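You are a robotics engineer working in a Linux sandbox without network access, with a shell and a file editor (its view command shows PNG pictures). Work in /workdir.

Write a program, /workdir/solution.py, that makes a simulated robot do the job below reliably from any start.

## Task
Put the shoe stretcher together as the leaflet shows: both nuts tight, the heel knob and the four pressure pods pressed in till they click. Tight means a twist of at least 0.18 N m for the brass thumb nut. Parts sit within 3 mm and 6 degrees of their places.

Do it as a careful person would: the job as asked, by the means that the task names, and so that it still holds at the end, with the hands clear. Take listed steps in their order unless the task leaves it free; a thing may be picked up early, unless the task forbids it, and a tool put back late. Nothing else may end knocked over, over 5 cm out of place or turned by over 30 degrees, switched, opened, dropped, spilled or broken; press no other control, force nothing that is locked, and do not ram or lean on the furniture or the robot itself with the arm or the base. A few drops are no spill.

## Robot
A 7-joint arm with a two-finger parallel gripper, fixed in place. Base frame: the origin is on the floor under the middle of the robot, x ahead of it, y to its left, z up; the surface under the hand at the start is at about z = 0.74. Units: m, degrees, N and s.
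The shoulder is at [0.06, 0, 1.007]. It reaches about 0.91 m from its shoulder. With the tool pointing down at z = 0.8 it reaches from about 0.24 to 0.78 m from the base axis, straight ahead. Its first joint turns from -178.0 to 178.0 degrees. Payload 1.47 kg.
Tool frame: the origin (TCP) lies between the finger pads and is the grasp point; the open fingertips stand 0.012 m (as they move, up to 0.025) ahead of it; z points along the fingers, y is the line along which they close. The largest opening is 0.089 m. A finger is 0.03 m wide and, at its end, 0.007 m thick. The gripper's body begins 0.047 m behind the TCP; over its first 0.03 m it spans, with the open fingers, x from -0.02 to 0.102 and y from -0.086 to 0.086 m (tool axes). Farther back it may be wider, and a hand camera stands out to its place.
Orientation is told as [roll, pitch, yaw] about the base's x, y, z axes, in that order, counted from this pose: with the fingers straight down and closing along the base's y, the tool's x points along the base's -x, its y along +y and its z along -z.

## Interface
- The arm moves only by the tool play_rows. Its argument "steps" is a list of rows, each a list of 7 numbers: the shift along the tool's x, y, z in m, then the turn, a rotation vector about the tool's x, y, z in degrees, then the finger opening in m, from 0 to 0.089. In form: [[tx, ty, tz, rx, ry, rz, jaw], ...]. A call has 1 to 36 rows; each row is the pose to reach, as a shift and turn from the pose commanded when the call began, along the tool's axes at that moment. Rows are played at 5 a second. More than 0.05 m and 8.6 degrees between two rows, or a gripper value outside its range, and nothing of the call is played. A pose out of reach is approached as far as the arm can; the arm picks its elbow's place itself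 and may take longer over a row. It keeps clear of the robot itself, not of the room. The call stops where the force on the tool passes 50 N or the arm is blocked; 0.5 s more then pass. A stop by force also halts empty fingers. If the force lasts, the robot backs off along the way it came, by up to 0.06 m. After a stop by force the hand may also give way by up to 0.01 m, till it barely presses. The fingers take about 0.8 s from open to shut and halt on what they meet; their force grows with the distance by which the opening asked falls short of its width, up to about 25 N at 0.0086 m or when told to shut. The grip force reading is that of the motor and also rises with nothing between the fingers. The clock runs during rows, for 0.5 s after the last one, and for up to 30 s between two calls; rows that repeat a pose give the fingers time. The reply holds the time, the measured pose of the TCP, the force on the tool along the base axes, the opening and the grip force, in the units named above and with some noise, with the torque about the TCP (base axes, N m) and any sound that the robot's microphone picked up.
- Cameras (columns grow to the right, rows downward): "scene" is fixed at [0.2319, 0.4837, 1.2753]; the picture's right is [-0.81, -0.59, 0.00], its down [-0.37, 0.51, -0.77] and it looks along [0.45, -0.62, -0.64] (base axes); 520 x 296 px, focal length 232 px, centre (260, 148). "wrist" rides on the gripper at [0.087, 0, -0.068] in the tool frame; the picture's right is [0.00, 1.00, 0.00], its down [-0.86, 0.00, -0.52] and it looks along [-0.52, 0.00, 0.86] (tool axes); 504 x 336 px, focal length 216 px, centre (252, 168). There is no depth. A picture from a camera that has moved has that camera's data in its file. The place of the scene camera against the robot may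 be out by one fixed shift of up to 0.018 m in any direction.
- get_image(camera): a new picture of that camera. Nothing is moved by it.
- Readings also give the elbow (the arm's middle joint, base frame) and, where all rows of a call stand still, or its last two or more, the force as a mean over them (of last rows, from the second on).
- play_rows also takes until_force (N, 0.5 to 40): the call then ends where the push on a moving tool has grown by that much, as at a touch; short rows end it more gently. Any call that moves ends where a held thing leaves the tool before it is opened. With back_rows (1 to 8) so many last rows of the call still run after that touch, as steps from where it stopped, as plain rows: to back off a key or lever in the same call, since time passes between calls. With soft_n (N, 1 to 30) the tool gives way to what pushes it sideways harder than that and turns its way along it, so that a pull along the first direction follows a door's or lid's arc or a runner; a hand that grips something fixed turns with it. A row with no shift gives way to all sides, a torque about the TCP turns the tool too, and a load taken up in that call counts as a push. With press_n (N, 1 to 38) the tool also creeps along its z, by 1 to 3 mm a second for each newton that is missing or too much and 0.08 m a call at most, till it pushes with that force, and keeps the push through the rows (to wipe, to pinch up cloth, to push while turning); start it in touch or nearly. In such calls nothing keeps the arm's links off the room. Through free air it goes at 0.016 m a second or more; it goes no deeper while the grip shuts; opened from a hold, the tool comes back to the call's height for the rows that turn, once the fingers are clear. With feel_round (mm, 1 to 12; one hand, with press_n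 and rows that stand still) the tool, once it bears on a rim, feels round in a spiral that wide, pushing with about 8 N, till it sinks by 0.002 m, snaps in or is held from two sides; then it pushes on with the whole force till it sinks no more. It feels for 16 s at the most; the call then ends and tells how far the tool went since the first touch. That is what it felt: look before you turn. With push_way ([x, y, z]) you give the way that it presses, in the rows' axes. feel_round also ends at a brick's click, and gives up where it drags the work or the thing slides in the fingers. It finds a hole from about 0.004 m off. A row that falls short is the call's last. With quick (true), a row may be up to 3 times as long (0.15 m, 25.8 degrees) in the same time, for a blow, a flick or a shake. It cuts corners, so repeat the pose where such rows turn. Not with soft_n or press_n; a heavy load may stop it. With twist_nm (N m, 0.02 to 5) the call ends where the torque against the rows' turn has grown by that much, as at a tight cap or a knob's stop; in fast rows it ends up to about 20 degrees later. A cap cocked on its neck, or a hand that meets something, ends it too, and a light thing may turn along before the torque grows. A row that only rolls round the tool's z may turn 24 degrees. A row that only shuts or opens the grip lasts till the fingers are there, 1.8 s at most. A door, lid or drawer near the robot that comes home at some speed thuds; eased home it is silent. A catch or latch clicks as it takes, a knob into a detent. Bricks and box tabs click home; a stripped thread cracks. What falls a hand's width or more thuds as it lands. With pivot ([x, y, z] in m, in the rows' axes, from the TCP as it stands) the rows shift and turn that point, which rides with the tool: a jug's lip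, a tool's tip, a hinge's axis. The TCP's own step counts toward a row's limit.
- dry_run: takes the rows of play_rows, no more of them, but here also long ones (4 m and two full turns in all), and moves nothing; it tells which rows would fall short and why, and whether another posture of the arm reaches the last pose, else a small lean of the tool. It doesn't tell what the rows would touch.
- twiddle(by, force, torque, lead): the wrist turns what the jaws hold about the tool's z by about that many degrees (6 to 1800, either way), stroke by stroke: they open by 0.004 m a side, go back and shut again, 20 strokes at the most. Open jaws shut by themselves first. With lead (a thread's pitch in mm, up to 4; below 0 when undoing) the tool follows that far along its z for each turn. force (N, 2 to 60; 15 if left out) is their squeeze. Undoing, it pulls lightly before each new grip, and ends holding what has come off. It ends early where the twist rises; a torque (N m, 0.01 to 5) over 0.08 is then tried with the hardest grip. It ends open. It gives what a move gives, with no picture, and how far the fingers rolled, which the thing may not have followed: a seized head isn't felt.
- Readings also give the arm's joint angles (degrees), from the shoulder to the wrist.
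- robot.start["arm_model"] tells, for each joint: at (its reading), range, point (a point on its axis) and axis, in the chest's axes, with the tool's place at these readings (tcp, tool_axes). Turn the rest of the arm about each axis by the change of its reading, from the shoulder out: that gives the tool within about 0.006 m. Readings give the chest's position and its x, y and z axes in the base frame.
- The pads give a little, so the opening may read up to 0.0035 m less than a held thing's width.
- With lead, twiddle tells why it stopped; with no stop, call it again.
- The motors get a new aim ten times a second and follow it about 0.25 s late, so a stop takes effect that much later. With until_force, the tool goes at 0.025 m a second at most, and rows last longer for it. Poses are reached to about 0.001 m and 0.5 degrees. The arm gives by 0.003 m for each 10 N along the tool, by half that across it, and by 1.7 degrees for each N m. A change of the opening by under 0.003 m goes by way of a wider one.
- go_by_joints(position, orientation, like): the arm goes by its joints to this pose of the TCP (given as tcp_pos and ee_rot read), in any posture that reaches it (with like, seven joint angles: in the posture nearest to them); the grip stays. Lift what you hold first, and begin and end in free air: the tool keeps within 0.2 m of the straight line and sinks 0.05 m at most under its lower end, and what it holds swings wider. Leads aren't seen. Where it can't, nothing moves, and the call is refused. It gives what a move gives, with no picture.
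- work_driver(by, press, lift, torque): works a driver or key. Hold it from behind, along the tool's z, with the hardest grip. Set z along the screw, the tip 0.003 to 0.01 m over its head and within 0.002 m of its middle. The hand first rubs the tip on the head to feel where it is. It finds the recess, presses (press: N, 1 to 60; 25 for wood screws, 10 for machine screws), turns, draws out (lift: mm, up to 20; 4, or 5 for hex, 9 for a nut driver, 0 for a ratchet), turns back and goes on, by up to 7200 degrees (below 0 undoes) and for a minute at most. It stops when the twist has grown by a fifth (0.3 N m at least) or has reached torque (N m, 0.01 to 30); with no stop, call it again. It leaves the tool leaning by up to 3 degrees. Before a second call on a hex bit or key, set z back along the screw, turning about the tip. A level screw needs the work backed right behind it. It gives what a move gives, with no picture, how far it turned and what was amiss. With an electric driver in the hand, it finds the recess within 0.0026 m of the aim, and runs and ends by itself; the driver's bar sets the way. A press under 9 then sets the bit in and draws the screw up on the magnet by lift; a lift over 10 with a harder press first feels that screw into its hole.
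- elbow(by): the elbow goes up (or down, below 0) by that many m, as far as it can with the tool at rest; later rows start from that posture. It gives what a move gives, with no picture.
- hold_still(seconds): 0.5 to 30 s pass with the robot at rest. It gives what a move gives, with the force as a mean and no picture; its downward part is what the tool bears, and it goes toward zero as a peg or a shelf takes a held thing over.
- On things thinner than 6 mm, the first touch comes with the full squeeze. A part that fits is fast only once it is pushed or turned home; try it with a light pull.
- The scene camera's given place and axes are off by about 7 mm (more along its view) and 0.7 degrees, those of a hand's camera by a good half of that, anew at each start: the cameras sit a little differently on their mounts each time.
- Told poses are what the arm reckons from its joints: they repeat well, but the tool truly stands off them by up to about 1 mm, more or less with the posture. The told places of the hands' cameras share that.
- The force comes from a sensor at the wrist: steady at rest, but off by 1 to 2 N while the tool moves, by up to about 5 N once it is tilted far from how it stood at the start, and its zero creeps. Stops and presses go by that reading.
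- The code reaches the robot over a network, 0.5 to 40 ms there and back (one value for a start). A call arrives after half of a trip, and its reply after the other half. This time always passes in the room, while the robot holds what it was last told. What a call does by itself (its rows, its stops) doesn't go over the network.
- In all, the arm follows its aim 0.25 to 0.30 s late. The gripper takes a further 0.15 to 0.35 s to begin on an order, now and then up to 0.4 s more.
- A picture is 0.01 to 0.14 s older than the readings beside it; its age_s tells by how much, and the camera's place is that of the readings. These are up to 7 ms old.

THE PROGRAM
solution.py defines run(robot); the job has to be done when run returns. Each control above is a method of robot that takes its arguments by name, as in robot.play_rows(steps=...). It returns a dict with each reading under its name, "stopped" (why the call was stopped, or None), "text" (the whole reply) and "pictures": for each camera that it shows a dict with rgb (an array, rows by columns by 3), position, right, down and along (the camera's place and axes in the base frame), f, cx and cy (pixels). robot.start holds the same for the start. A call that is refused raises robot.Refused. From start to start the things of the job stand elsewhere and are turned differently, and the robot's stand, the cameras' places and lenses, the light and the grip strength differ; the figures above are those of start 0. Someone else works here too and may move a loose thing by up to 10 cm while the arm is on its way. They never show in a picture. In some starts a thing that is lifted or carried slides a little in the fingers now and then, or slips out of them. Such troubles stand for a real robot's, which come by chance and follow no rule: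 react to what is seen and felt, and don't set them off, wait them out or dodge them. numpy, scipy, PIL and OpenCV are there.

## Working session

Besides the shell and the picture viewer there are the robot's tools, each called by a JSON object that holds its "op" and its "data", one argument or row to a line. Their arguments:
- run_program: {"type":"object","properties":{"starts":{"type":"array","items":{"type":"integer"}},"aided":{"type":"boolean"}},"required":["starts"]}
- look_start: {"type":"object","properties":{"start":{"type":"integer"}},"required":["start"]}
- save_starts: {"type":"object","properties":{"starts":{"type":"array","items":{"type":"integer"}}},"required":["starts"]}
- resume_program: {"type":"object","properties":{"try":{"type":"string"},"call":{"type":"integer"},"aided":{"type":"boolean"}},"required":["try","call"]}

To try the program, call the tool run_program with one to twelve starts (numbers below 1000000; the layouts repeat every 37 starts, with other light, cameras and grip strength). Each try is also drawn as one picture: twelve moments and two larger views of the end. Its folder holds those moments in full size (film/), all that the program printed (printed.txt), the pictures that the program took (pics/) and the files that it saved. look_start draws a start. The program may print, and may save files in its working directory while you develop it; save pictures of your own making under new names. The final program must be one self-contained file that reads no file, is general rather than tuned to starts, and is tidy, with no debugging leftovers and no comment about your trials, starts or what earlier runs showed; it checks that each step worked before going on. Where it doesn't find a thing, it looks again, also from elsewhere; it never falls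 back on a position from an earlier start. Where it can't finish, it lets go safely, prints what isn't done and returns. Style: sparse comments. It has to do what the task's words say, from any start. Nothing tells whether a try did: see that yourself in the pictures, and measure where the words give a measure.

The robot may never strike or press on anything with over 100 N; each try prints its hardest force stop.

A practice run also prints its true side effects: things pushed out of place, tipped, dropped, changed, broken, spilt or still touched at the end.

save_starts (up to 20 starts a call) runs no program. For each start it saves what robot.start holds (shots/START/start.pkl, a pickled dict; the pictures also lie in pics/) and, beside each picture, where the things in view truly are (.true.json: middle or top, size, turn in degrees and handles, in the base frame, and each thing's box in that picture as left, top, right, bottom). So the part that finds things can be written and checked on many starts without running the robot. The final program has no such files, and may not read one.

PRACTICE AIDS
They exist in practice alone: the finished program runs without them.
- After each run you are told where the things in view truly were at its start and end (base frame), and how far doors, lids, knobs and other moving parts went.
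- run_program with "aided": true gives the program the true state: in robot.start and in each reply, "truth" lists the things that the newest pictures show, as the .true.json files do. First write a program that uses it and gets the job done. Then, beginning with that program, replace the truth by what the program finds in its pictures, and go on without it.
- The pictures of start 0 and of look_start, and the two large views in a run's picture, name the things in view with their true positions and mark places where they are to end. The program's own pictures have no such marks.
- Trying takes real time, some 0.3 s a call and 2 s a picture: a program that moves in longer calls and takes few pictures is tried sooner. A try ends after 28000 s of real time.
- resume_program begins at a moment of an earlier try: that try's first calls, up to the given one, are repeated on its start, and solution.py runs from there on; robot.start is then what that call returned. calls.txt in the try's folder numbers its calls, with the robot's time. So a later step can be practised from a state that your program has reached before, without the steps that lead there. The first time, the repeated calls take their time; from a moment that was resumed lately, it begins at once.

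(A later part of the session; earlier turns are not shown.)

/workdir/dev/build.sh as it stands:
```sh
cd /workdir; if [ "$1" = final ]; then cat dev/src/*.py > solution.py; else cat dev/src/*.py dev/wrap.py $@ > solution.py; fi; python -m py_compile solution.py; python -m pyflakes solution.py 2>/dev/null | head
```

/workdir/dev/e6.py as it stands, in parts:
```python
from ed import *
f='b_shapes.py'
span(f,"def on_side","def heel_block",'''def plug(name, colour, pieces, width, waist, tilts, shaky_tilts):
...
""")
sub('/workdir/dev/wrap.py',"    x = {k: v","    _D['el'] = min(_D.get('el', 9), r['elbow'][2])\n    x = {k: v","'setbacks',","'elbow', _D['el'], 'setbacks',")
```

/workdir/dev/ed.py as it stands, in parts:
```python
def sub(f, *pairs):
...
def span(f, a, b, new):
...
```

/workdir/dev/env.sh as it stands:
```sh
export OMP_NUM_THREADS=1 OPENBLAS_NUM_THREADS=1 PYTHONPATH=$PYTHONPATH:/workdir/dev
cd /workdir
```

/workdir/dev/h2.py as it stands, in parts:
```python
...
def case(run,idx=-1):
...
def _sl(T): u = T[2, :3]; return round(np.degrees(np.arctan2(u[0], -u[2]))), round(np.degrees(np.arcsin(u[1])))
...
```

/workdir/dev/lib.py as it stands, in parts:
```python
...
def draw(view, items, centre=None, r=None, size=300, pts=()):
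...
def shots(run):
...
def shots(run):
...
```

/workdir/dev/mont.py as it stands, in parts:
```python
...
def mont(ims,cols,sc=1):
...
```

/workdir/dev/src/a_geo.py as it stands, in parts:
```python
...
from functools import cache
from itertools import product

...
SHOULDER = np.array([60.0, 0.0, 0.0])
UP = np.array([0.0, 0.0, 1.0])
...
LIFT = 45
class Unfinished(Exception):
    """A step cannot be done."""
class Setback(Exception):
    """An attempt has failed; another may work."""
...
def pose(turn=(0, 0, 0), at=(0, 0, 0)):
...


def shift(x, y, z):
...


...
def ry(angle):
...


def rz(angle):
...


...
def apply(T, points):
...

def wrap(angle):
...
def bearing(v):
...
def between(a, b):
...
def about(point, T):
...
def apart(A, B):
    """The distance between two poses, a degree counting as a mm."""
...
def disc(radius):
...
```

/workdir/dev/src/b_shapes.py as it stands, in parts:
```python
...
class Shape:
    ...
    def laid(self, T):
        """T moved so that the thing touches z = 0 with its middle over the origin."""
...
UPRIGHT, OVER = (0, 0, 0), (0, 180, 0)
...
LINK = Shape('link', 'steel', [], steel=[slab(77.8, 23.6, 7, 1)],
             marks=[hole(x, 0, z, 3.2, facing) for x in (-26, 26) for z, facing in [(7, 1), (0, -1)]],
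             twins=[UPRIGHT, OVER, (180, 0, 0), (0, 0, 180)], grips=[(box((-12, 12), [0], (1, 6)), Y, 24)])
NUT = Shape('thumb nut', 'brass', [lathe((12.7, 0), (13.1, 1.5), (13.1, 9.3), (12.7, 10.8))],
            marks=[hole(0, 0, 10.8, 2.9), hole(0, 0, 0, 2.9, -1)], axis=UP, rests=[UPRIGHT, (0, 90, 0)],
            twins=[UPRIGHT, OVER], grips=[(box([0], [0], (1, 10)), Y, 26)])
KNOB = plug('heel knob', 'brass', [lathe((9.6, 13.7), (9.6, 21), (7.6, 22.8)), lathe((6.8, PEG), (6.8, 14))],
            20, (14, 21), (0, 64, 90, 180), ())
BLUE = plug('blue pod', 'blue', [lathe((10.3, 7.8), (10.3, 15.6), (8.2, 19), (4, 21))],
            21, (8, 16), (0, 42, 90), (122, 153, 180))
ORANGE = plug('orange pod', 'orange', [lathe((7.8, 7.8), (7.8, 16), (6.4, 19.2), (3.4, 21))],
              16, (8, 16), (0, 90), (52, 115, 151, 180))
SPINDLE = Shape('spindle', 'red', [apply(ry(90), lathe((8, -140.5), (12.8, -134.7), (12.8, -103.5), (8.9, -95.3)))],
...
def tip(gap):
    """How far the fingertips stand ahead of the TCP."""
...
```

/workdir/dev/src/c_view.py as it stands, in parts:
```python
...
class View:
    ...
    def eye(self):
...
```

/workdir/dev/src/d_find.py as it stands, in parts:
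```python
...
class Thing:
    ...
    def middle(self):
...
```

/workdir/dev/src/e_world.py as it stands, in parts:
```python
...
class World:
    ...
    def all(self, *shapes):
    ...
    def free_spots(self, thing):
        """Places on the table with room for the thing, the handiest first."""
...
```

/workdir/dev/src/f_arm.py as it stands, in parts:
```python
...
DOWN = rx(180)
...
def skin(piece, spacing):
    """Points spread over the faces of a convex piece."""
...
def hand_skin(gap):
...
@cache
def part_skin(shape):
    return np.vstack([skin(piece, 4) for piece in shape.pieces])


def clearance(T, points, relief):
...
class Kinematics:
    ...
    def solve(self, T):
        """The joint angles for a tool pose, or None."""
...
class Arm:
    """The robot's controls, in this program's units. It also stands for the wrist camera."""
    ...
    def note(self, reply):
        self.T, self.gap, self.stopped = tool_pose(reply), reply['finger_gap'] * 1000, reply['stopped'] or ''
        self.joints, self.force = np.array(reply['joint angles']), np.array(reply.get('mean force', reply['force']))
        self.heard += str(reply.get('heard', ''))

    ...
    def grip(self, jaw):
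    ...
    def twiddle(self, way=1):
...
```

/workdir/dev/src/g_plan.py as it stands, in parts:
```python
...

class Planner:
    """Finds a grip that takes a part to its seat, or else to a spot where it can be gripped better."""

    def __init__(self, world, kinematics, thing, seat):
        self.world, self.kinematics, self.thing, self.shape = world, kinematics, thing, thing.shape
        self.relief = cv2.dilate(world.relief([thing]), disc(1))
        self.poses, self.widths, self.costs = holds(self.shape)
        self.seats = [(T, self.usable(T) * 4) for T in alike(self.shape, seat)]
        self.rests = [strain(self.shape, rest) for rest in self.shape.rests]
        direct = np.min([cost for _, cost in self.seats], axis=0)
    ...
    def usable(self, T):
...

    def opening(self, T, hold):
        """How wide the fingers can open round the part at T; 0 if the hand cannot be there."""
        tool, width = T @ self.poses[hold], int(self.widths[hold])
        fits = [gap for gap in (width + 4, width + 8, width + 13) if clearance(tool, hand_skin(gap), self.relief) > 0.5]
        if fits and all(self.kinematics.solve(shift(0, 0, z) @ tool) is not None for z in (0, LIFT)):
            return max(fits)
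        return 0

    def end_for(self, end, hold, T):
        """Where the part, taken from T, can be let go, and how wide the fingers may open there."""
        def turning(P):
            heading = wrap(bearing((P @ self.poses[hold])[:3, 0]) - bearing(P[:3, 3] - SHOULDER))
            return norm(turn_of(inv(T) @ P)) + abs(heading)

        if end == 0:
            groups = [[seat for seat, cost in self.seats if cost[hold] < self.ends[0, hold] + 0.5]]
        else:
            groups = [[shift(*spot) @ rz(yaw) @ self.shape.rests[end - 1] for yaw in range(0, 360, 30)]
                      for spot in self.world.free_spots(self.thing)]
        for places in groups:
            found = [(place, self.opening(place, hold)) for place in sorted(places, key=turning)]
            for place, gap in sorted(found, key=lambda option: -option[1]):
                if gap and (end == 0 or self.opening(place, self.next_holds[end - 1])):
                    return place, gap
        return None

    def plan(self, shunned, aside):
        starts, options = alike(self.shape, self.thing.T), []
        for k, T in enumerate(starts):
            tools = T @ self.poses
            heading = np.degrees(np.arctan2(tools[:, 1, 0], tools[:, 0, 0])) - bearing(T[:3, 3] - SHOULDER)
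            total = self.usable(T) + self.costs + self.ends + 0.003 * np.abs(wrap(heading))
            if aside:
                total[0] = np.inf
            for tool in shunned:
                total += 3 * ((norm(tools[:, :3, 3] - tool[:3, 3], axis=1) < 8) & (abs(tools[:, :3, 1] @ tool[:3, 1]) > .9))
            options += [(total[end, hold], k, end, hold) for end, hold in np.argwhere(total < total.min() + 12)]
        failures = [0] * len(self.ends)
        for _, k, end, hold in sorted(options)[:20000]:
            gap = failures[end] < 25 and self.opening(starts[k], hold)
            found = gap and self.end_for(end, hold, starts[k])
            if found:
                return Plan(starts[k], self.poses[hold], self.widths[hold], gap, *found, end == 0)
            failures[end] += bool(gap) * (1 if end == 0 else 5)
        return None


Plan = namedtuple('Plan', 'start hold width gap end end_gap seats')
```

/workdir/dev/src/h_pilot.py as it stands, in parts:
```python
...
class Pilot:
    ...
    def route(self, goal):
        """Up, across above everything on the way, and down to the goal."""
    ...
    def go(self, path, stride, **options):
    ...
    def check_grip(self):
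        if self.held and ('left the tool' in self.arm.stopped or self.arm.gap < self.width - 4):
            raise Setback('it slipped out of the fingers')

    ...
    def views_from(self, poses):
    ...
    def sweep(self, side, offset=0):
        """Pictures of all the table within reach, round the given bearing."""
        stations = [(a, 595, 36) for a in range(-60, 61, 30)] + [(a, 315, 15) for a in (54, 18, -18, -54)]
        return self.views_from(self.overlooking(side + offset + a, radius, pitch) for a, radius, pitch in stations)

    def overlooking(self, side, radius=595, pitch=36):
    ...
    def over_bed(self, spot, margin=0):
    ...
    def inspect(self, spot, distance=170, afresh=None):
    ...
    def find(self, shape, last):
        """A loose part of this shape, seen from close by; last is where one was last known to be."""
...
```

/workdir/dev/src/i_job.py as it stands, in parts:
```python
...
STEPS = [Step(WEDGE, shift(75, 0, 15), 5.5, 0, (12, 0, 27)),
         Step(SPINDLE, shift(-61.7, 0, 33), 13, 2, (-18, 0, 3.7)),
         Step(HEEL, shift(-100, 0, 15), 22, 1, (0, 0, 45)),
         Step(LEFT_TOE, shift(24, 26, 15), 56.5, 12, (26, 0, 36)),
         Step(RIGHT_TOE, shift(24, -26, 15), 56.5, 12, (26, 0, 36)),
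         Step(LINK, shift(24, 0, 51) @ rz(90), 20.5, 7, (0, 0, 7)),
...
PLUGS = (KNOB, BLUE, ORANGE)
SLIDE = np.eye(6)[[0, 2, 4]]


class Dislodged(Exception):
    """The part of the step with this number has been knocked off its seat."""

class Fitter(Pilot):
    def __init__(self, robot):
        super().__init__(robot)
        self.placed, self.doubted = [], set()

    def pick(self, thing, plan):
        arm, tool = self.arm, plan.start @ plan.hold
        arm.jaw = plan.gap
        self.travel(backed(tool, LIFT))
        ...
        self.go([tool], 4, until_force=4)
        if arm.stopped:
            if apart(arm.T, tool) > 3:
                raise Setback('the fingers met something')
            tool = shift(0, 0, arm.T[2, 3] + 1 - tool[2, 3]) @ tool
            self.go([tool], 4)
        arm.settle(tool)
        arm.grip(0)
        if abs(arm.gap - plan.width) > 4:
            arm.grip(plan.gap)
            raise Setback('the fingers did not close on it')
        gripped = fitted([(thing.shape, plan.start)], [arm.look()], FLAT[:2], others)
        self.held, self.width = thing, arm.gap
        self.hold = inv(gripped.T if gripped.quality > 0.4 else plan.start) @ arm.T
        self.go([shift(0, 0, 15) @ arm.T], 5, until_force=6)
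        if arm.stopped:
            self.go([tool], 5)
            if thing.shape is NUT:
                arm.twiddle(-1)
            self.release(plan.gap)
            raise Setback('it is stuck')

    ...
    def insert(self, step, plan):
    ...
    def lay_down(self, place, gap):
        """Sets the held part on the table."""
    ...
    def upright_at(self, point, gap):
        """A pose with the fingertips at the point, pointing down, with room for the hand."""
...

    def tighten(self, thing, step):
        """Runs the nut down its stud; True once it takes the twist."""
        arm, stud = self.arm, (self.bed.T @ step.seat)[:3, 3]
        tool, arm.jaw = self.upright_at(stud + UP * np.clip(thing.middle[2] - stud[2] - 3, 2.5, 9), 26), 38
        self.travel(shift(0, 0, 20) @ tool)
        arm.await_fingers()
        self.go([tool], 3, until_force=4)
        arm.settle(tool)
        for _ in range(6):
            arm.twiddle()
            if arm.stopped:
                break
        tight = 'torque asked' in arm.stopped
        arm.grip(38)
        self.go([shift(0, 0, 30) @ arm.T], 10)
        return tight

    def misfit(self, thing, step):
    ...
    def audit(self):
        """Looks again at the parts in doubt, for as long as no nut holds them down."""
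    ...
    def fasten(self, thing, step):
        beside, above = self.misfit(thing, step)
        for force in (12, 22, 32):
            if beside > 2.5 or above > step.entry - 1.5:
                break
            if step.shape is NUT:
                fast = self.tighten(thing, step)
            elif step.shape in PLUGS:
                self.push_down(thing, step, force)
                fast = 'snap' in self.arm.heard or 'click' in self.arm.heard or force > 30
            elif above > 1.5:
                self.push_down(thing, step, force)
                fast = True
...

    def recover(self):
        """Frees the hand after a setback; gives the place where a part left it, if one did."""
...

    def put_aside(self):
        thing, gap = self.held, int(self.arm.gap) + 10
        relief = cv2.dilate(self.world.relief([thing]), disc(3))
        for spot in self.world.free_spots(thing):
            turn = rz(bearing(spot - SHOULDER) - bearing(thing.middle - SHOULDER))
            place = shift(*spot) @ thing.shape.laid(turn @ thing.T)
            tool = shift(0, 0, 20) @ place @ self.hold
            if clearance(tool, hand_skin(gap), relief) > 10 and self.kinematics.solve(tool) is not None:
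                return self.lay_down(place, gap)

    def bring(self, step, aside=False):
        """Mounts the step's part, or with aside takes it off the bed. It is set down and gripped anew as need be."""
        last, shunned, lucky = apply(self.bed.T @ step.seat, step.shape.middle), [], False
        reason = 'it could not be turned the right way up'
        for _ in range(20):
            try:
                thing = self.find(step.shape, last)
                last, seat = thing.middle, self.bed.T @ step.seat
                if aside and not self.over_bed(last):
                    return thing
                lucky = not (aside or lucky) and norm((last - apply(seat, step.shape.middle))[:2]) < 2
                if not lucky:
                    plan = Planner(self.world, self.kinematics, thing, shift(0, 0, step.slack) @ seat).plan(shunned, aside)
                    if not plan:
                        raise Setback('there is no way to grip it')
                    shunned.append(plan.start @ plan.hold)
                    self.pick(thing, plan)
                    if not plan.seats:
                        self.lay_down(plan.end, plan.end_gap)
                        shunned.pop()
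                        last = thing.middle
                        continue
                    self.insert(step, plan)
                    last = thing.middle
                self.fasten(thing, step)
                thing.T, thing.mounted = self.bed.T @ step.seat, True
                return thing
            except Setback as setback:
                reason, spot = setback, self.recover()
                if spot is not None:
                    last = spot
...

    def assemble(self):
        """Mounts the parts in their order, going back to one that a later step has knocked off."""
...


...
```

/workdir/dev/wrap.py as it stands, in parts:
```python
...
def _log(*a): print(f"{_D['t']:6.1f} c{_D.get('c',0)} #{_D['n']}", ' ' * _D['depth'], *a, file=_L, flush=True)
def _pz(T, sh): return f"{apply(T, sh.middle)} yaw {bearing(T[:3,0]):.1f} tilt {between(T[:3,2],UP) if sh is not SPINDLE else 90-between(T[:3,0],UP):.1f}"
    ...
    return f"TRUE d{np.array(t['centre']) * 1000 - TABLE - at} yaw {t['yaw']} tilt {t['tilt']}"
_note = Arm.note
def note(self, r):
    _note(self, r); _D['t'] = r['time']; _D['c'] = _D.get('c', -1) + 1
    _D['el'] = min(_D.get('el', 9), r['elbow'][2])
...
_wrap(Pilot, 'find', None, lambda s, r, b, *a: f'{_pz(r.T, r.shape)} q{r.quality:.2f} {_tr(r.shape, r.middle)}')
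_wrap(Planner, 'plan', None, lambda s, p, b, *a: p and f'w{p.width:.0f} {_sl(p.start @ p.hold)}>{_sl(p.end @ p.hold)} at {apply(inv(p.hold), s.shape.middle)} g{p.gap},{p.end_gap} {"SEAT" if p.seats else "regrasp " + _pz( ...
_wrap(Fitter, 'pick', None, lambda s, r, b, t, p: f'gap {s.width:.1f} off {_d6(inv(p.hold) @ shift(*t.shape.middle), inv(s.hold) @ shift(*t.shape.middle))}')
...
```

```bash
cd /workdir; . dev/env.sh; cp -r dev/src dev/src_017; cat dev/ed.py; cat > /tmp/e.py <<'E'
from ed import *
sub('b_shapes', "(0, 64, 90, 180), ())", "(0, 64, 90, 115), (180,))",
    "(0, 42, 90), (122, 153, 180))", "(0, 42, 90, 122), (153, 180))",
    "(0, 90), (52, 115, 151, 180))", "(0, 90, 115), (52, 151, 180))",
    """axis=UP, rests=[UPRIGHT, (0, 90, 0)],
            twins=[UPRIGHT, OVER], grips""", """axis=UP, rests=[UPRIGHT, (0, 90, 0)],
            grips""")
sub('f_arm', """def part_skin(shape):
    return np.vstack([skin(piece, 4) for piece in shape.pieces])""", """def part_skin(shape, spacing=4):
    return np.vstack([skin(piece, spacing) for piece in shape.pieces])""")
sub('g_plan', '''class Planner:
''', '''def pinches(shape, T):
    """Rough grips from above on any portion of a part, as tool pose and width, the surest first."""
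    points, balance = apply(T, part_skin(shape, 1.5 + shape.radius / 80)), apply(T, shape.grips[0][0].mean(0))
    lengthwise, options = bearing(np.linalg.eigh(np.cov(points[:, :2].T))[1][:, 1]), []
    for yaw, pitch in product(range(0, 360, 15), (0, 30)):
        frame = shift(*balance) @ rz(lengthwise + yaw) @ ry(-pitch) @ DOWN
        local = apply(inv(frame), points)
        for x in np.linspace(local[:, 0].min() - 8, local[:, 0].max() + 8, 20):
            band = local[np.abs(local[:, 0] - x) < 17]
            for depth in range(4, 26, 2):
                z = band[:, 2].min() + depth
                held, near = band[(np.abs(band[:, 0] - x) < 14) & (band[:, 2] < z - 1)], band[band[:, 2] < z + 2]
                if len(held) < 8:
                    continue
                low, high = held[:, 1].min(), held[:, 1].max()
                width, flare = high - low, np.ptp(near[:, 1]) - high + low
                a, b = held[held[:, 1] < low + 0.7, ::2].mean(0), held[held[:, 1] > high - 0.7, ::2].mean(0)
                if 4 < width < 70 and flare < 2:
                    cost = flare + 4 * norm(a - b) / width + norm(a + b) / shape.radius + 12 / depth + pitch / 40
                    options.append((cost, frame @ shift(x, (low + high) / 2, z - tip(width)), width))
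    return [option[1:] for option in sorted(options, key=lambda option: option[0])]


def tried_before(tools, shunned):
    """How many of the grips that failed each tool pose resembles."""
    return sum((norm(tools[..., :3, 3] - tool[:3, 3], axis=-1) < 8) & (abs(tools[..., :3, 1] @ tool[:3, 1]) > 0.9)
               for tool in shunned)


class Planner:
''',
'''    def opening(self, T, hold):
        """How wide the fingers can open round the part at T; 0 if the hand cannot be there."""
        tool, width = T @ self.poses[hold], int(self.widths[hold])
        fits = [gap for gap in (width + 4, width + 8, width + 13) if clearance(tool, hand_skin(gap), self.relief) > 0.5]
        if fits and all(self.kinematics.solve(shift(0, 0, z) @ tool) is not None for z in (0, LIFT)):
            return max(fits)
        return 0
''', '''    def room(self, tool, width):
        """How wide the fingers can open round something of this width; 0 if the hand cannot be there."""
        gaps = (int(width) + more for more in (4, 8, 13))
        fits = list(takewhile(lambda gap: clearance(tool, hand_skin(gap), self.relief) > 0.5, gaps))
        if fits and all(self.kinematics.solve(shift(0, 0, z) @ tool) is not None for z in (0, LIFT)):
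            return max(fits)
        return 0

    def opening(self, T, hold):
        return self.room(T @ self.poses[hold], self.widths[hold])
''',
'''        for places in groups:
            found = [(place, self.opening(place, hold)) for place in sorted(places, key=turning)]
            for place, gap in sorted(found, key=lambda option: -option[1]):
                if gap and (end == 0 or self.opening(place, self.next_holds[end - 1])):
                    return place, gap
        return None
''', '''        makeshift = None
        for places in groups:
            found = [(place, self.opening(place, hold)) for place in sorted(places, key=turning)]
            for place, gap in sorted(found, key=lambda option: -option[1]):
                if gap and (end == 0 or apart(T, place) > 25 and self.opening(place, self.next_holds[end - 1])):
                    return place, gap
                if gap and between(T[2, :3], place[2, :3]) > 20:
                    makeshift = makeshift or (place, gap)
        return makeshift
''',
'''            total = self.usable(T) + self.costs + self.ends + 0.003 * np.abs(wrap(heading))
            if aside:
                total[0] = np.inf
            for tool in shunned:
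                total += 3 * ((norm(tools[:, :3, 3] - tool[:3, 3], axis=1) < 8) & (abs(tools[:, :3, 1] @ tool[:3, 1]) > .9))
''', '''            failed = tried_before(tools, shunned)
            total = self.usable(T) + self.costs + self.ends + 0.003 * np.abs(wrap(heading))
            total += np.where(failed > 2, np.inf, 3 * failed)
            if aside:
                total[0] = np.inf
''',
'''            failures[end] += bool(gap) * (1 if end == 0 else 5)
        return None

''', '''            failures[end] += bool(gap) * (1 if end == 0 else 5)
        return self.rough_plan(shunned)

    def rough_plan(self, shunned):
        """Any grip that gets the part out of a tight spot."""
        for tool, width in sorted(pinches(self.shape, self.thing.T), key=lambda pinch: tried_before(pinch[0], shunned)):
            if gap := self.room(tool, width):
                return Plan(self.thing.T, inv(self.thing.T) @ tool, width, gap, None, gap, False)
        raise Setback('there is no way to grip it')

''')
sub('a_geo', 'from itertools import product', 'from itertools import product, takewhile')
E
python /tmp/e.py; cat > dev/h3.py <<'E'
__name__='x'
exec(open('/workdir/dev/h2.py').read())
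def show(p,sh): return f'w{p.width:.0f} {_sl(p.start @ p.hold)}>{_sl(p.end @ p.hold) if p.end is not None else "ROUGH"} at {apply(inv(p.hold), sh.middle)} g{p.gap},{p.end_gap} {"SEAT" if p.seats else ""}'+('' if p.end is None else f' {apply(p.end,sh.middle).round()} tilt {between(p.end[:3,2],UP):.0f}')
def chain(W,thing,seat,verbose=True):
    for k in range(8):
        t=time.time()
        try: p=Planner(W,W.K,thing,seat).plan([],False)
        except Setback as e: print('   FAIL',e); return -1
        if verbose: print('   ',show(p,thing.shape),f'{time.time()-t:.1f}s')
        if p.seats: return k
        thing.T=p.end if p.end is not None else shift(*W.free_spots(thing)[0])@thing.shape.laid(thing.T)
    print('   LOOP'); return -2
if sys.argv[0].endswith('h3.py'):
  for st in (14,17,39,40,41):
    W,thing,seat=case(f'017_start{st}'); print(st,thing.shape.name); chain(W,thing,seat)
  W,thing,seat=case('017_start37',-1); thing.T=thing.T@about(NUT.middle,ry(180)); print(thing.middle); chain(W,thing,seat)
  W,thing,seat=case('017_start37',-1); thing.T=shift(*W.free_spots(thing)[0])@NUT.laid(ry(180)); print(thing.middle); chain(W,thing,seat)
E
python dev/h3.py
```

```text
def sub(f, *pairs):
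    f = '/workdir/dev/src/' + f if '/' not in f else f
    s = open(f).read()
    for a, b in zip(pairs[::2], pairs[1::2]):
        assert s.count(a) == 1, (s.count(a), a)
        s = s.replace(a, b)
    open(f, 'w').write(s)
def span(f, a, b, new):
    f = '/workdir/dev/src/' + f
    s = open(f).read(); assert s.count(a) == 1, (s.count(a), a); i = s.index(a); j = s.index(b, i + 1) if b else len(s)
    open(f, 'w').write(s[:i] + new + s[j:])
14 heel knobTraceback (most recent call last):
  File "/tmp/e.py", line 2, in <module>
    sub('b_shapes', "(0, 64, 90, 180), ())", "(0, 64, 90, 115), (180,))",
    ~~~^^^^^^^^^^^^^^^^^^^^^^^^^^^^^^^^^^^^^^^^^^^^^^^^^^^^^^^^^^^^^^^^^^
        "(0, 42, 90), (122, 153, 180))", "(0, 42, 90, 122), (153, 180))",
        ^^^^^^^^^^^^^^^^^^^^^^^^^^^^^^^^^^^^^^^^^^^^^^^^^^^^^^^^^^^^^^^^^
    ...<2 lines>...
                twins=[UPRIGHT, OVER], grips""", """axis=UP, rests=[UPRIGHT, (0, 90, 0)],
                ^^^^^^^^^^^^^^^^^^^^^^^^^^^^^^^^^^^^^^^^^^^^^^^^^^^^^^^^^^^^^^^^^^^^^^^^^
                grips""")
                ^^^^^^^^^
  File "/workdir/dev/ed.py", line 3, in sub
    s = open(f).read()
        ~~~~^^^
FileNotFoundError: [Errno 2] No such file or directory: '/workdir/dev/src/b_shapes'
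Traceback (most recent call last):
  File "/workdir/dev/h3.py", line 15, in <module>
    W,thing,seat=case(f'017_start{st}'); print(st,thing.shape.name); chain(W,thing,seat)
                                                                     ~~~~~^^^^^^^^^^^^^^
  File "/workdir/dev/h3.py", line 9, in chain
    if verbose: print('   ',show(p,thing.shape),f'{time.time()-t:.1f}s')
                            ~~~~^^^^^^^^^^^^^^^
  File "/workdir/dev/h3.py", line 3, in show
    def show(p,sh): return f'w{p.width:.0f} {_sl(p.start @ p.hold)}>{_sl(p.end @ p.hold) if p.end is not None else "ROUGH"} at {apply(inv(p.hold), sh.middle)} g{p.gap},{p.end_gap} {"SEAT" if p.seats else ""}'+('' if p.end is None else f' {apply(p.end,sh.middle).round()} tilt {between(p.end[:3,2],UP):.0f}')
                               ^^^^^^^
AttributeError: 'NoneType' object has no attribute 'width'
```

```bash
cd /workdir; . dev/env.sh; sed -i "s#f = '/workdir/dev/src/' + f if#f = '/workdir/dev/src/' + f.removesuffix('.py') + '.py' if#; s#f = '/workdir/dev/src/' + f\$#f = '/workdir/dev/src/' + f.removesuffix('.py') + '.py'#" dev/ed.py; python /tmp/e.py; timeout 570 python dev/h3.py
```

```text
14 heel knob
    w20 (0, 0)>(65, 0) at [-8.    0.   15.89] g33,33  [500. 110.  13.] tilt 115 0.9s
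    w20 (0, 0)>(51, 0) at [-15.53  -0.    14.91] g33,33  [530. 110.   8.] tilt 64 0.5s
    w20 (64, 0)>(0, 0) at [-8.   -0.   26.59] g33,33 SEAT [339.  46.  67.] tilt 0 0.5s
17 orange pod
    w18 (0, 0)>ROUGH at [14.97 -1.62 18.8 ] g31,31  1.8s
    w16 (0, 0)>(0, 0) at [ 1.5   0.   18.99] g29,29  [ 380. -220.    8.] tilt 90 0.9s
    w16 (65, 0)>(-25, 0) at [-9.37  0.   26.35] g29,29 SEAT [ 462. -196.   57.] tilt 0 0.3s
39 heel knob
    w20 (0, 0)>ROUGH at [-6.52  1.79 16.33] g28,28  1.3s
    w20 (-15, 0)>(16, 0) at [-6.01 -0.   21.55] g33,33  [380. 260.   8.] tilt 64 0.4s
    w20 (64, 0)>(0, 0) at [-8.   -0.   26.59] g33,33 SEAT [464. 101.  67.] tilt 0 0.4s
40 spindle
    w47 (0, 0)>ROUGH at [-44.44 113.28  28.81] g59,59  2.0s
    w8 (2, 0)>(0, 0) at [-16.    -0.    17.27] g21,21 SEAT [454. -80.  35.] tilt 180 0.1s
41 left toe block
    w40 (-35, 0)>(55, 0) at [ 7.67  0.5  14.4 ] g53,53  [680. 260.  72.] tilt 90 1.0s
    w36 (25, 0)>(25, 0) at [-0.34  0.   17.96] g49,49  [680. 260.  72.] tilt 90 0.3s
    w40 (65, 0)>(-25, 0) at [13.75 -0.5  22.51] g53,53 SEAT [465. -18.  45.] tilt 0 0.1s
[ 384.47 -161.75   63.85]
    w26 (-30, 0)>(60, 0) at [-4.05 -0.   23.27] g39,39  [530. -70.  13.] tilt 90 0.8s
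    w26 (65, 0)>(-25, 0) at [-3.96  0.   21.94] g34,39 SEAT [ 385. -162.   70.] tilt 0 0.4s
[530.  -70.    5.4]
    w26 (0, 0)>ROUGH at [ 7.77  0.   20.25] g39,39  1.4s
    w26 (0, 0)>ROUGH at [ 7.77  0.   20.25] g39,39  1.3s
    w26 (0, 0)>ROUGH at [ 7.77  0.   20.25] g39,39  1.3s
    w26 (0, 0)>ROUGH at [ 7.77  0.   20.25] g39,39  2.6s
    w26 (0, 0)>ROUGH at [ 7.77  0.   20.25] g39,39  1.7s
    w26 (0, 0)>ROUGH at [ 7.77  0.   20.25] g39,39  1.5s
    w26 (0, 0)>ROUGH at [ 7.77  0.   20.25] g39,39  1.2s
    w26 (0, 0)>ROUGH at [ 7.77  0.   20.25] g39,39  2.4s
   LOOP
```

```bash
cd /workdir; . dev/env.sh; cat > /tmp/e.py <<'E'
from ed import *
sub('g_plan', "for depth in range(4, 26, 2):", "for depth in (*range(4, 12), 12, 14, 17, 20, 24):",
'''                a, b = held[held[:, 1] < low + 0.7, ::2].mean(0), held[held[:, 1] > high - 0.7, ::2].mean(0)
                if 4 < width < 70 and flare < 2:
                    cost = flare + 4 * norm(a - b) / width + norm(a + b) / shape.radius + 12 / depth + pitch / 40
''', '''                a, b = held[held[:, 1] < low + 0.7].mean(0), held[held[:, 1] > high - 0.7].mean(0)
                if 4 < width < 70 and flare < 2:
                    cost = flare + (between(b - a, Y) / 15) ** 2 + norm(a + b) / shape.radius + 12 / depth + pitch / 40
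                    cost += abs(a[0] + b[0] - 2 * x) / 30 + abs(low + high) / 50
''')
sub('h_pilot', '''        return self.views_from(self.overlooking(side + offset + a, radius, pitch) for a, radius, pitch in stations)
''', '''        views = []
        for turn, radius, pitch in stations:
            with suppress(Setback):
                views += self.views_from([self.overlooking(np.clip(side + offset + turn, -135, 135), radius, pitch)])
        return views
''')
sub('i_job', '''        if abs(arm.gap - plan.width) > 4:
''', '''        if arm.gap < 3 or plan.end is not None and abs(arm.gap - plan.width) > 4:
''',
'''            if thing.shape is NUT:
                arm.twiddle(-1)''', '''            if thing.shape is NUT and between(tool[:3, 2], -UP) < 3:
                arm.twiddle(-1)''',
'''    def tighten(self, thing, step):
        """Runs the nut down its stud; True once it takes the twist."""
        arm, stud = self.arm, (self.bed.T @ step.seat)[:3, 3]
        tool, arm.jaw = self.upright_at(stud + UP * np.clip(thing.middle[2] - stud[2] - 3, 2.5, 9), 26), 38
''', '''    def tighten(self, thing, step, above):
        """Runs the nut down its stud; True once it takes the twist."""
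        arm, stud = self.arm, (self.bed.T @ step.seat)[:3, 3]
        tool, arm.jaw = self.upright_at(stud + UP * np.clip(above + 2.4, 2.5, 9), 26), 38
''',
'''        for _ in range(6):
            arm.twiddle()
            if arm.stopped:
                break
        tight = 'torque asked' in arm.stopped
        arm.grip(38)
        self.go([shift(0, 0, 30) @ arm.T], 10)
        return tight
''', '''        for _ in range(4 if above > 2 else 2):
            arm.twiddle()
            if arm.stopped:
                break
        outcome = arm.stopped
        arm.grip(38)
        self.go([shift(0, 0, 30) @ arm.T], 10)
        if above < 2 and not outcome:
            # Its faces look alike, but upside down it drops over the stud and spins freely.
            thing.T = thing.T @ NUT_FLIP
            raise Setback('its thread does not take')
        return 'torque asked' in outcome
''',
"fast = self.tighten(thing, step)", "fast = self.tighten(thing, step, above)",
"SLIDE = np.eye(6)[[0, 2, 4]]\n", "SLIDE = np.eye(6)[[0, 2, 4]]\nNUT_FLIP = about(NUT.middle, ry(180))\nPATIENCE = 5400\n")
span('i_job', "    def put_aside(self):", "    def assemble", '''    def put_aside(self):
        thing, gap = self.held, int(self.arm.gap) + 10
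        relief = cv2.dilate(self.world.relief([thing]), disc(3))
        for spot in self.world.free_spots(thing):
            turn = rz(bearing(spot - SHOULDER) - bearing(thing.middle - SHOULDER))
            place = shift(*spot) @ thing.shape.laid(turn @ thing.T)
            tool = shift(0, 0, 20) @ place @ self.hold
            if clearance(tool, hand_skin(gap), relief) > 10 and self.kinematics.solve(tool) is not None:
                return self.lay_down(place, gap)
        raise Setback('there is no room to set it down')

    def bring(self, step, aside=False):
        """Mounts the step's part, or with aside takes it off the bed. It is set down and gripped anew as need be."""
        last, facing, shunned, lucky = apply(self.bed.T @ step.seat, step.shape.middle), UP, [], False
        reason = 'it could not be turned the right way up'
        for _ in range(20):
            if self.arm.time > PATIENCE:
                raise Unfinished('it takes too long')
            try:
                thing = self.find(step.shape, last)
                if step.shape is NUT and thing.T[:3, 2] @ (facing + UP / 3) < 0:
                    thing.T = thing.T @ NUT_FLIP
                last, seat = thing.middle, self.bed.T @ step.seat
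                if aside and not self.over_bed(last):
                    return thing
                lucky = not (aside or lucky) and facing[2] > 0 and norm((last - apply(seat, step.shape.middle))[:2]) < 2
                if not lucky:
                    planner = Planner(self.world, self.kinematics, thing, shift(0, 0, step.slack) @ seat)
                    plan = planner.plan(shunned, aside)
                    shunned.append(plan.start @ plan.hold)
                    self.pick(thing, plan)
                    if not plan.seats:
                        if plan.end is None:
                            self.put_aside()
                        else:
                            self.lay_down(plan.end, plan.end_gap)
                        shunned.pop()
                        last, facing = thing.middle, thing.T[:3, 2] * [1, 1, 0]
                        continue
                    self.insert(step, plan)
                    last = thing.middle
                self.fasten(thing, step)
                thing.T, thing.mounted = self.bed.T @ step.seat, True
                return thing
            except Setback as setback:
                reason, spot = setback, self.recover()
                if isinstance(setback, UpsideDown):
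                    facing = -UP
                if spot is not None:
                    last, facing = spot, UP
                    with suppress(Setback):
                        self.inspect(spot, 260)
                if not aside:
                    self.audit()
        raise Unfinished(reason)

''')
sub('i_job', '''            # Its faces look alike, but upside down it drops over the stud and spins freely.
            thing.T = thing.T @ NUT_FLIP
            raise Setback('its thread does not take')
''', '''            raise UpsideDown('its thread does not take')
''', 'def tighten(self, thing, step, above)', 'def tighten(self, step, above)', 'self.tighten(thing, step, above)', 'self.tighten(step, above)',
'''class Fitter(Pilot):''', '''class UpsideDown(Setback):
    """A nut's faces look alike, but the wrong way up it drops over its stud and spins freely."""


class Fitter(Pilot):''', "NUT_FLIP = about(NUT.middle, ry(180))\n", "", "thing.T = thing.T @ NUT_FLIP", "thing.T = thing.T @ about(NUT.middle, ry(180))")
sub('f_arm', "        self.heard += str(reply.get('heard', ''))", "        self.time, self.heard = reply['time'], self.heard + str(reply.get('heard', ''))")
E
python /tmp/e.py; cat > /tmp/t.py <<'E'
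exec(open('/workdir/dev/h3.py').read())
for st in (17,39,40):
    W,thing,seat=case(f'017_start{st}'); print(st,thing.shape.name); chain(W,thing,seat)
S=shots('017_start38')
for s in S[:2]: print([(t['name'],np.round(bearing(np.array(t['centre'])*1000-SHOULDER))) for t in s['truth'] if 'centre' in t])
cv2.imwrite('/workdir/pics/m.png',mont([draw(vw(s),[],size=400) for s in S],3))
E
python /tmp/t.py
```

```text
17 orange pod
    w18 (0, 0)>ROUGH at [14.97 -1.62 18.8 ] g31,31  2.3s
    w16 (0, 0)>(0, 0) at [ 1.5   0.   18.99] g29,29  [ 380. -220.    8.] tilt 90 1.0s
    w16 (65, 0)>(-25, 0) at [-9.37  0.   26.35] g29,29 SEAT [ 462. -196.   57.] tilt 0 0.4s
39 heel knob
    w20 (0, 0)>ROUGH at [ 6.52 -1.79 17.33] g28,28  1.8s
    w20 (-15, 0)>(16, 0) at [-6.01 -0.   21.55] g33,33  [380. 260.   8.] tilt 64 0.5s
    w20 (64, 0)>(0, 0) at [-8.   -0.   26.59] g33,33 SEAT [464. 101.  67.] tilt 0 0.5s
40 spindle
    w7 (0, 0)>ROUGH at [23.55  0.09 22.7 ] g10,10  1.8s
    w8 (2, 0)>(0, 0) at [-16.    -0.    17.27] g21,21 SEAT [454. -80.  35.] tilt 180 0.2s
[('stretcher bed', np.float64(64.0)), ('brass wedge', np.float64(81.0)), ('screw spindle', np.float64(61.0)), ('heel block', np.float64(94.0)), ('hinge link', np.float64(35.0)), ('left toe block', np.float64(86.0)), ('right toe block', np.float64(92.0)), ('brass thumb nut', np.float64(28.0)), ('blue pressure pod', np.float64(9.0)), ('orange pressure pod', np.float64(34.0)), ('brass thumb nut', np.float64(26.0)), ('blue pressure pod', np.float64(48.0)), ('heel knob', np.float64(35.0)), ('pod rack', np.float64(17.0))]
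[('stretcher bed', np.float64(64.0)), ('brass wedge', np.float64(81.0)), ('screw spindle', np.float64(61.0)), ('heel block', np.float64(94.0)), ('hinge link', np.float64(35.0)), ('left toe block', np.float64(86.0)), ('right toe block', np.float64(92.0)), ('brass thumb nut', np.float64(28.0)), ('blue pressure pod', np.float64(9.0)), ('orange pressure pod', np.float64(34.0)), ('brass thumb nut', np.float64(26.0)), ('blue pressure pod', np.float64(48.0)), ('heel knob', np.float64(35.0)), ('pod rack', np.float64(17.0)), ('link rest', np.float64(35.0)), ('spindle rest', np.float64(61.0))]
```

View /workdir/pics/m.png

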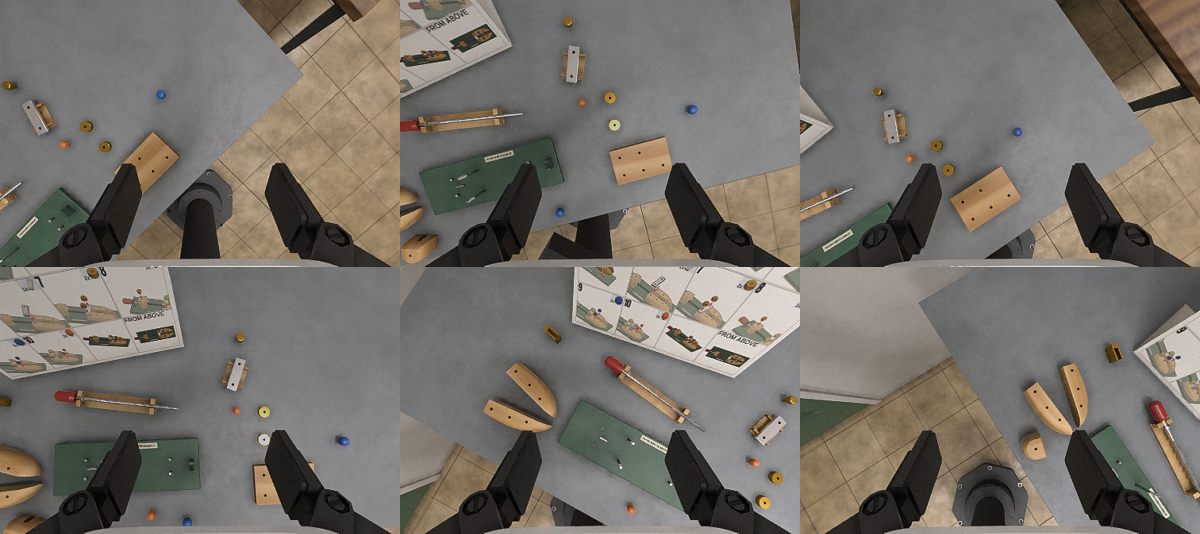

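```bash
cd /workdir; for r in runs/015_* runs/017_*; do echo $r $(stat -c %y $r/solution.py | cut -c12-19) $(stat -c %y $(ls $r/state*.pk 2>/dev/null | head -1) 2>/dev/null| cut -c12-19) $(stat -c %y $r/log.txt | cut -c12-19) $(tail -1 $r/log.txt | cut -c1-40); done
```

```text
runs/015_start1 17:09:41 17:11:24 17:34:08 1144.8 c546 #158 END cpu 83
runs/015_start13 17:09:36 17:11:10 17:32:49 1074.4 c540 #160 END cpu 77
runs/015_start14 17:09:22 17:10:04 35.2 c22 #10 END cpu 7
runs/015_start15 17:09:52 17:10:53 34.7 c22 #10 END cpu 7
runs/015_start16 17:09:21 17:11:34 17:35:51 1168.1 c592 #173 END cpu 94
runs/015_start17 17:10:00 17:10:58 34.2 c22 #10 END cpu 7
runs/015_start18 17:09:22 17:10:51 17:33:36 1079.7 c544 #160 END cpu 79
runs/015_start19 17:09:22 17:10:52 17:32:57 1073.8 c529 #158 END cpu 77
runs/015_start5 17:09:40 17:11:14 17:34:14 1064.5 c488 #138 END cpu 61
runs/015_start6 17:09:38 17:11:03 17:32:28 996.4 c490 #139 END cpu 62
runs/015_start7 17:09:58 17:11:42 17:33:51 1060.3 c545 #156 END cpu 78
runs/015_start9 17:09:54 17:11:40 17:40:59 1464.2 c748 #224 END cpu 90
runs/017_start14 18:05:30 18:08:11 18:36:30 1353.6 c600 #196 END cpu 296
runs/017_start15 18:05:29 18:08:26 18:16:04 429.4 c254 #111 END cpu 155
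runs/017_start17 18:05:08 18:07:55 18:44:31 1840.3 c1048 #344 END cpu 293
runs/017_start37 18:05:29 18:08:11 01:50:22 17926.5 c1684 #418 ~ [ 385.4 -163.
runs/017_start38 18:05:08 18:05:34 26.1 c19 #6 END cpu 1
runs/017_start39 18:05:07 18:07:09 18:33:24 1260.6 c662 #219 END cpu 166
runs/017_start40 18:05:29 18:07:58 18:13:56 366.4 c253 #97 END cpu 82
runs/017_start41 18:05:07 18:07:08 18:37:31 1470.3 c700 #225 END cpu 603
```

```bash
cd /workdir; . dev/env.sh; sed -i 's/np.clip(side + offset + turn, -135, 135)/np.clip(side + offset + turn, -118, 118)/' dev/src/h_pilot.py
python - <<'E'
from ed import *
sub('/workdir/dev/wrap.py', """>{_sl(p.end @ p.hold)} at""", """>{_sl(p.end @ p.hold) if p.end is not None else "ROUGH"} at""", """{"SEAT" if p.seats else "regrasp " + _pz(p.end, s.shape)}""", """{"SEAT" if p.seats else "" if p.end is None else "regrasp " + _pz(p.end, s.shape)}""",
"    _note(self, r); _D['t']", "    if r['time'] > PATIENCE + 400: raise SystemError('watchdog')\n    _note(self, r); _D['t']",
"_note = Arm.note\n", "PATIENCE = 2200\n_note = Arm.note\n")
E
cat > dev/x_drop.py <<'E'

# practice: let go of parts on the way, to exercise the recovery
_dropped = set(); _insert = Fitter.insert; _M = {}
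def insert(self, step, plan):
    k = _M['steps'].index(id(step))
    if k not in _dropped:
        _dropped.add(k)
        rng = np.random.default_rng([k, _M['seed']])
        if rng.random() < (0.6 if not _M['nuts'] else step.shape in (NUT, LINK)):
            goal = shift(0, 0, step.entry + 10 - step.slack) @ plan.end @ self.hold
            path = self.route(goal); n = rng.integers(2, len(path) + 1)
            self.go(path[:n], 22)
            if rng.random() < 0.6 or _M['nuts']:
                T = shift(0, 0, 20) @ self.arm.T @ pose(rng.uniform(-30, 30, 3) * [1, 0.2 if step.shape.radius > 60 else 1, 0])
                if self.kinematics.solve(T) is not None: self.go([shift(0, 0, 20) @ self.arm.T, T], 22)
            _log('DROP', step.shape.name, apply(inv(self.bed.T), self.arm.T[:3, 3]))
            self.arm.grip(min(self.arm.gap + 25, 89)); self.arm.grip(0)
            self.arm.stopped = 'left the tool'; self.check_grip()
    return _insert(self, step, plan)
Fitter.insert = insert
_assemble = Fitter.assemble
def assemble(self):
    _M['seed'] = int(abs(self.arm.mount[0, 3]) * 1000); _M['nuts'] = _M['seed'] % 3 == 0; _M['steps'] = [id(s) for s in STEPS]; _M['keep'] = STEPS[:]
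    STEPS[:] = STEPS[:8] if _M['nuts'] else STEPS[:6] + STEPS[8:]
    print('MODE nuts' if _M['nuts'] else 'MODE no nuts')
    while True:
        try: return _assemble(self)
        except Unfinished as e:
            print('GAVE UP', STEPS[len(self.placed)].shape.name, e); _log('GAVE UP', e); del STEPS[len(self.placed)]
Fitter.assemble = assemble
E
sh dev/build.sh dev/x_drop.py
```

```text
(no output)
```

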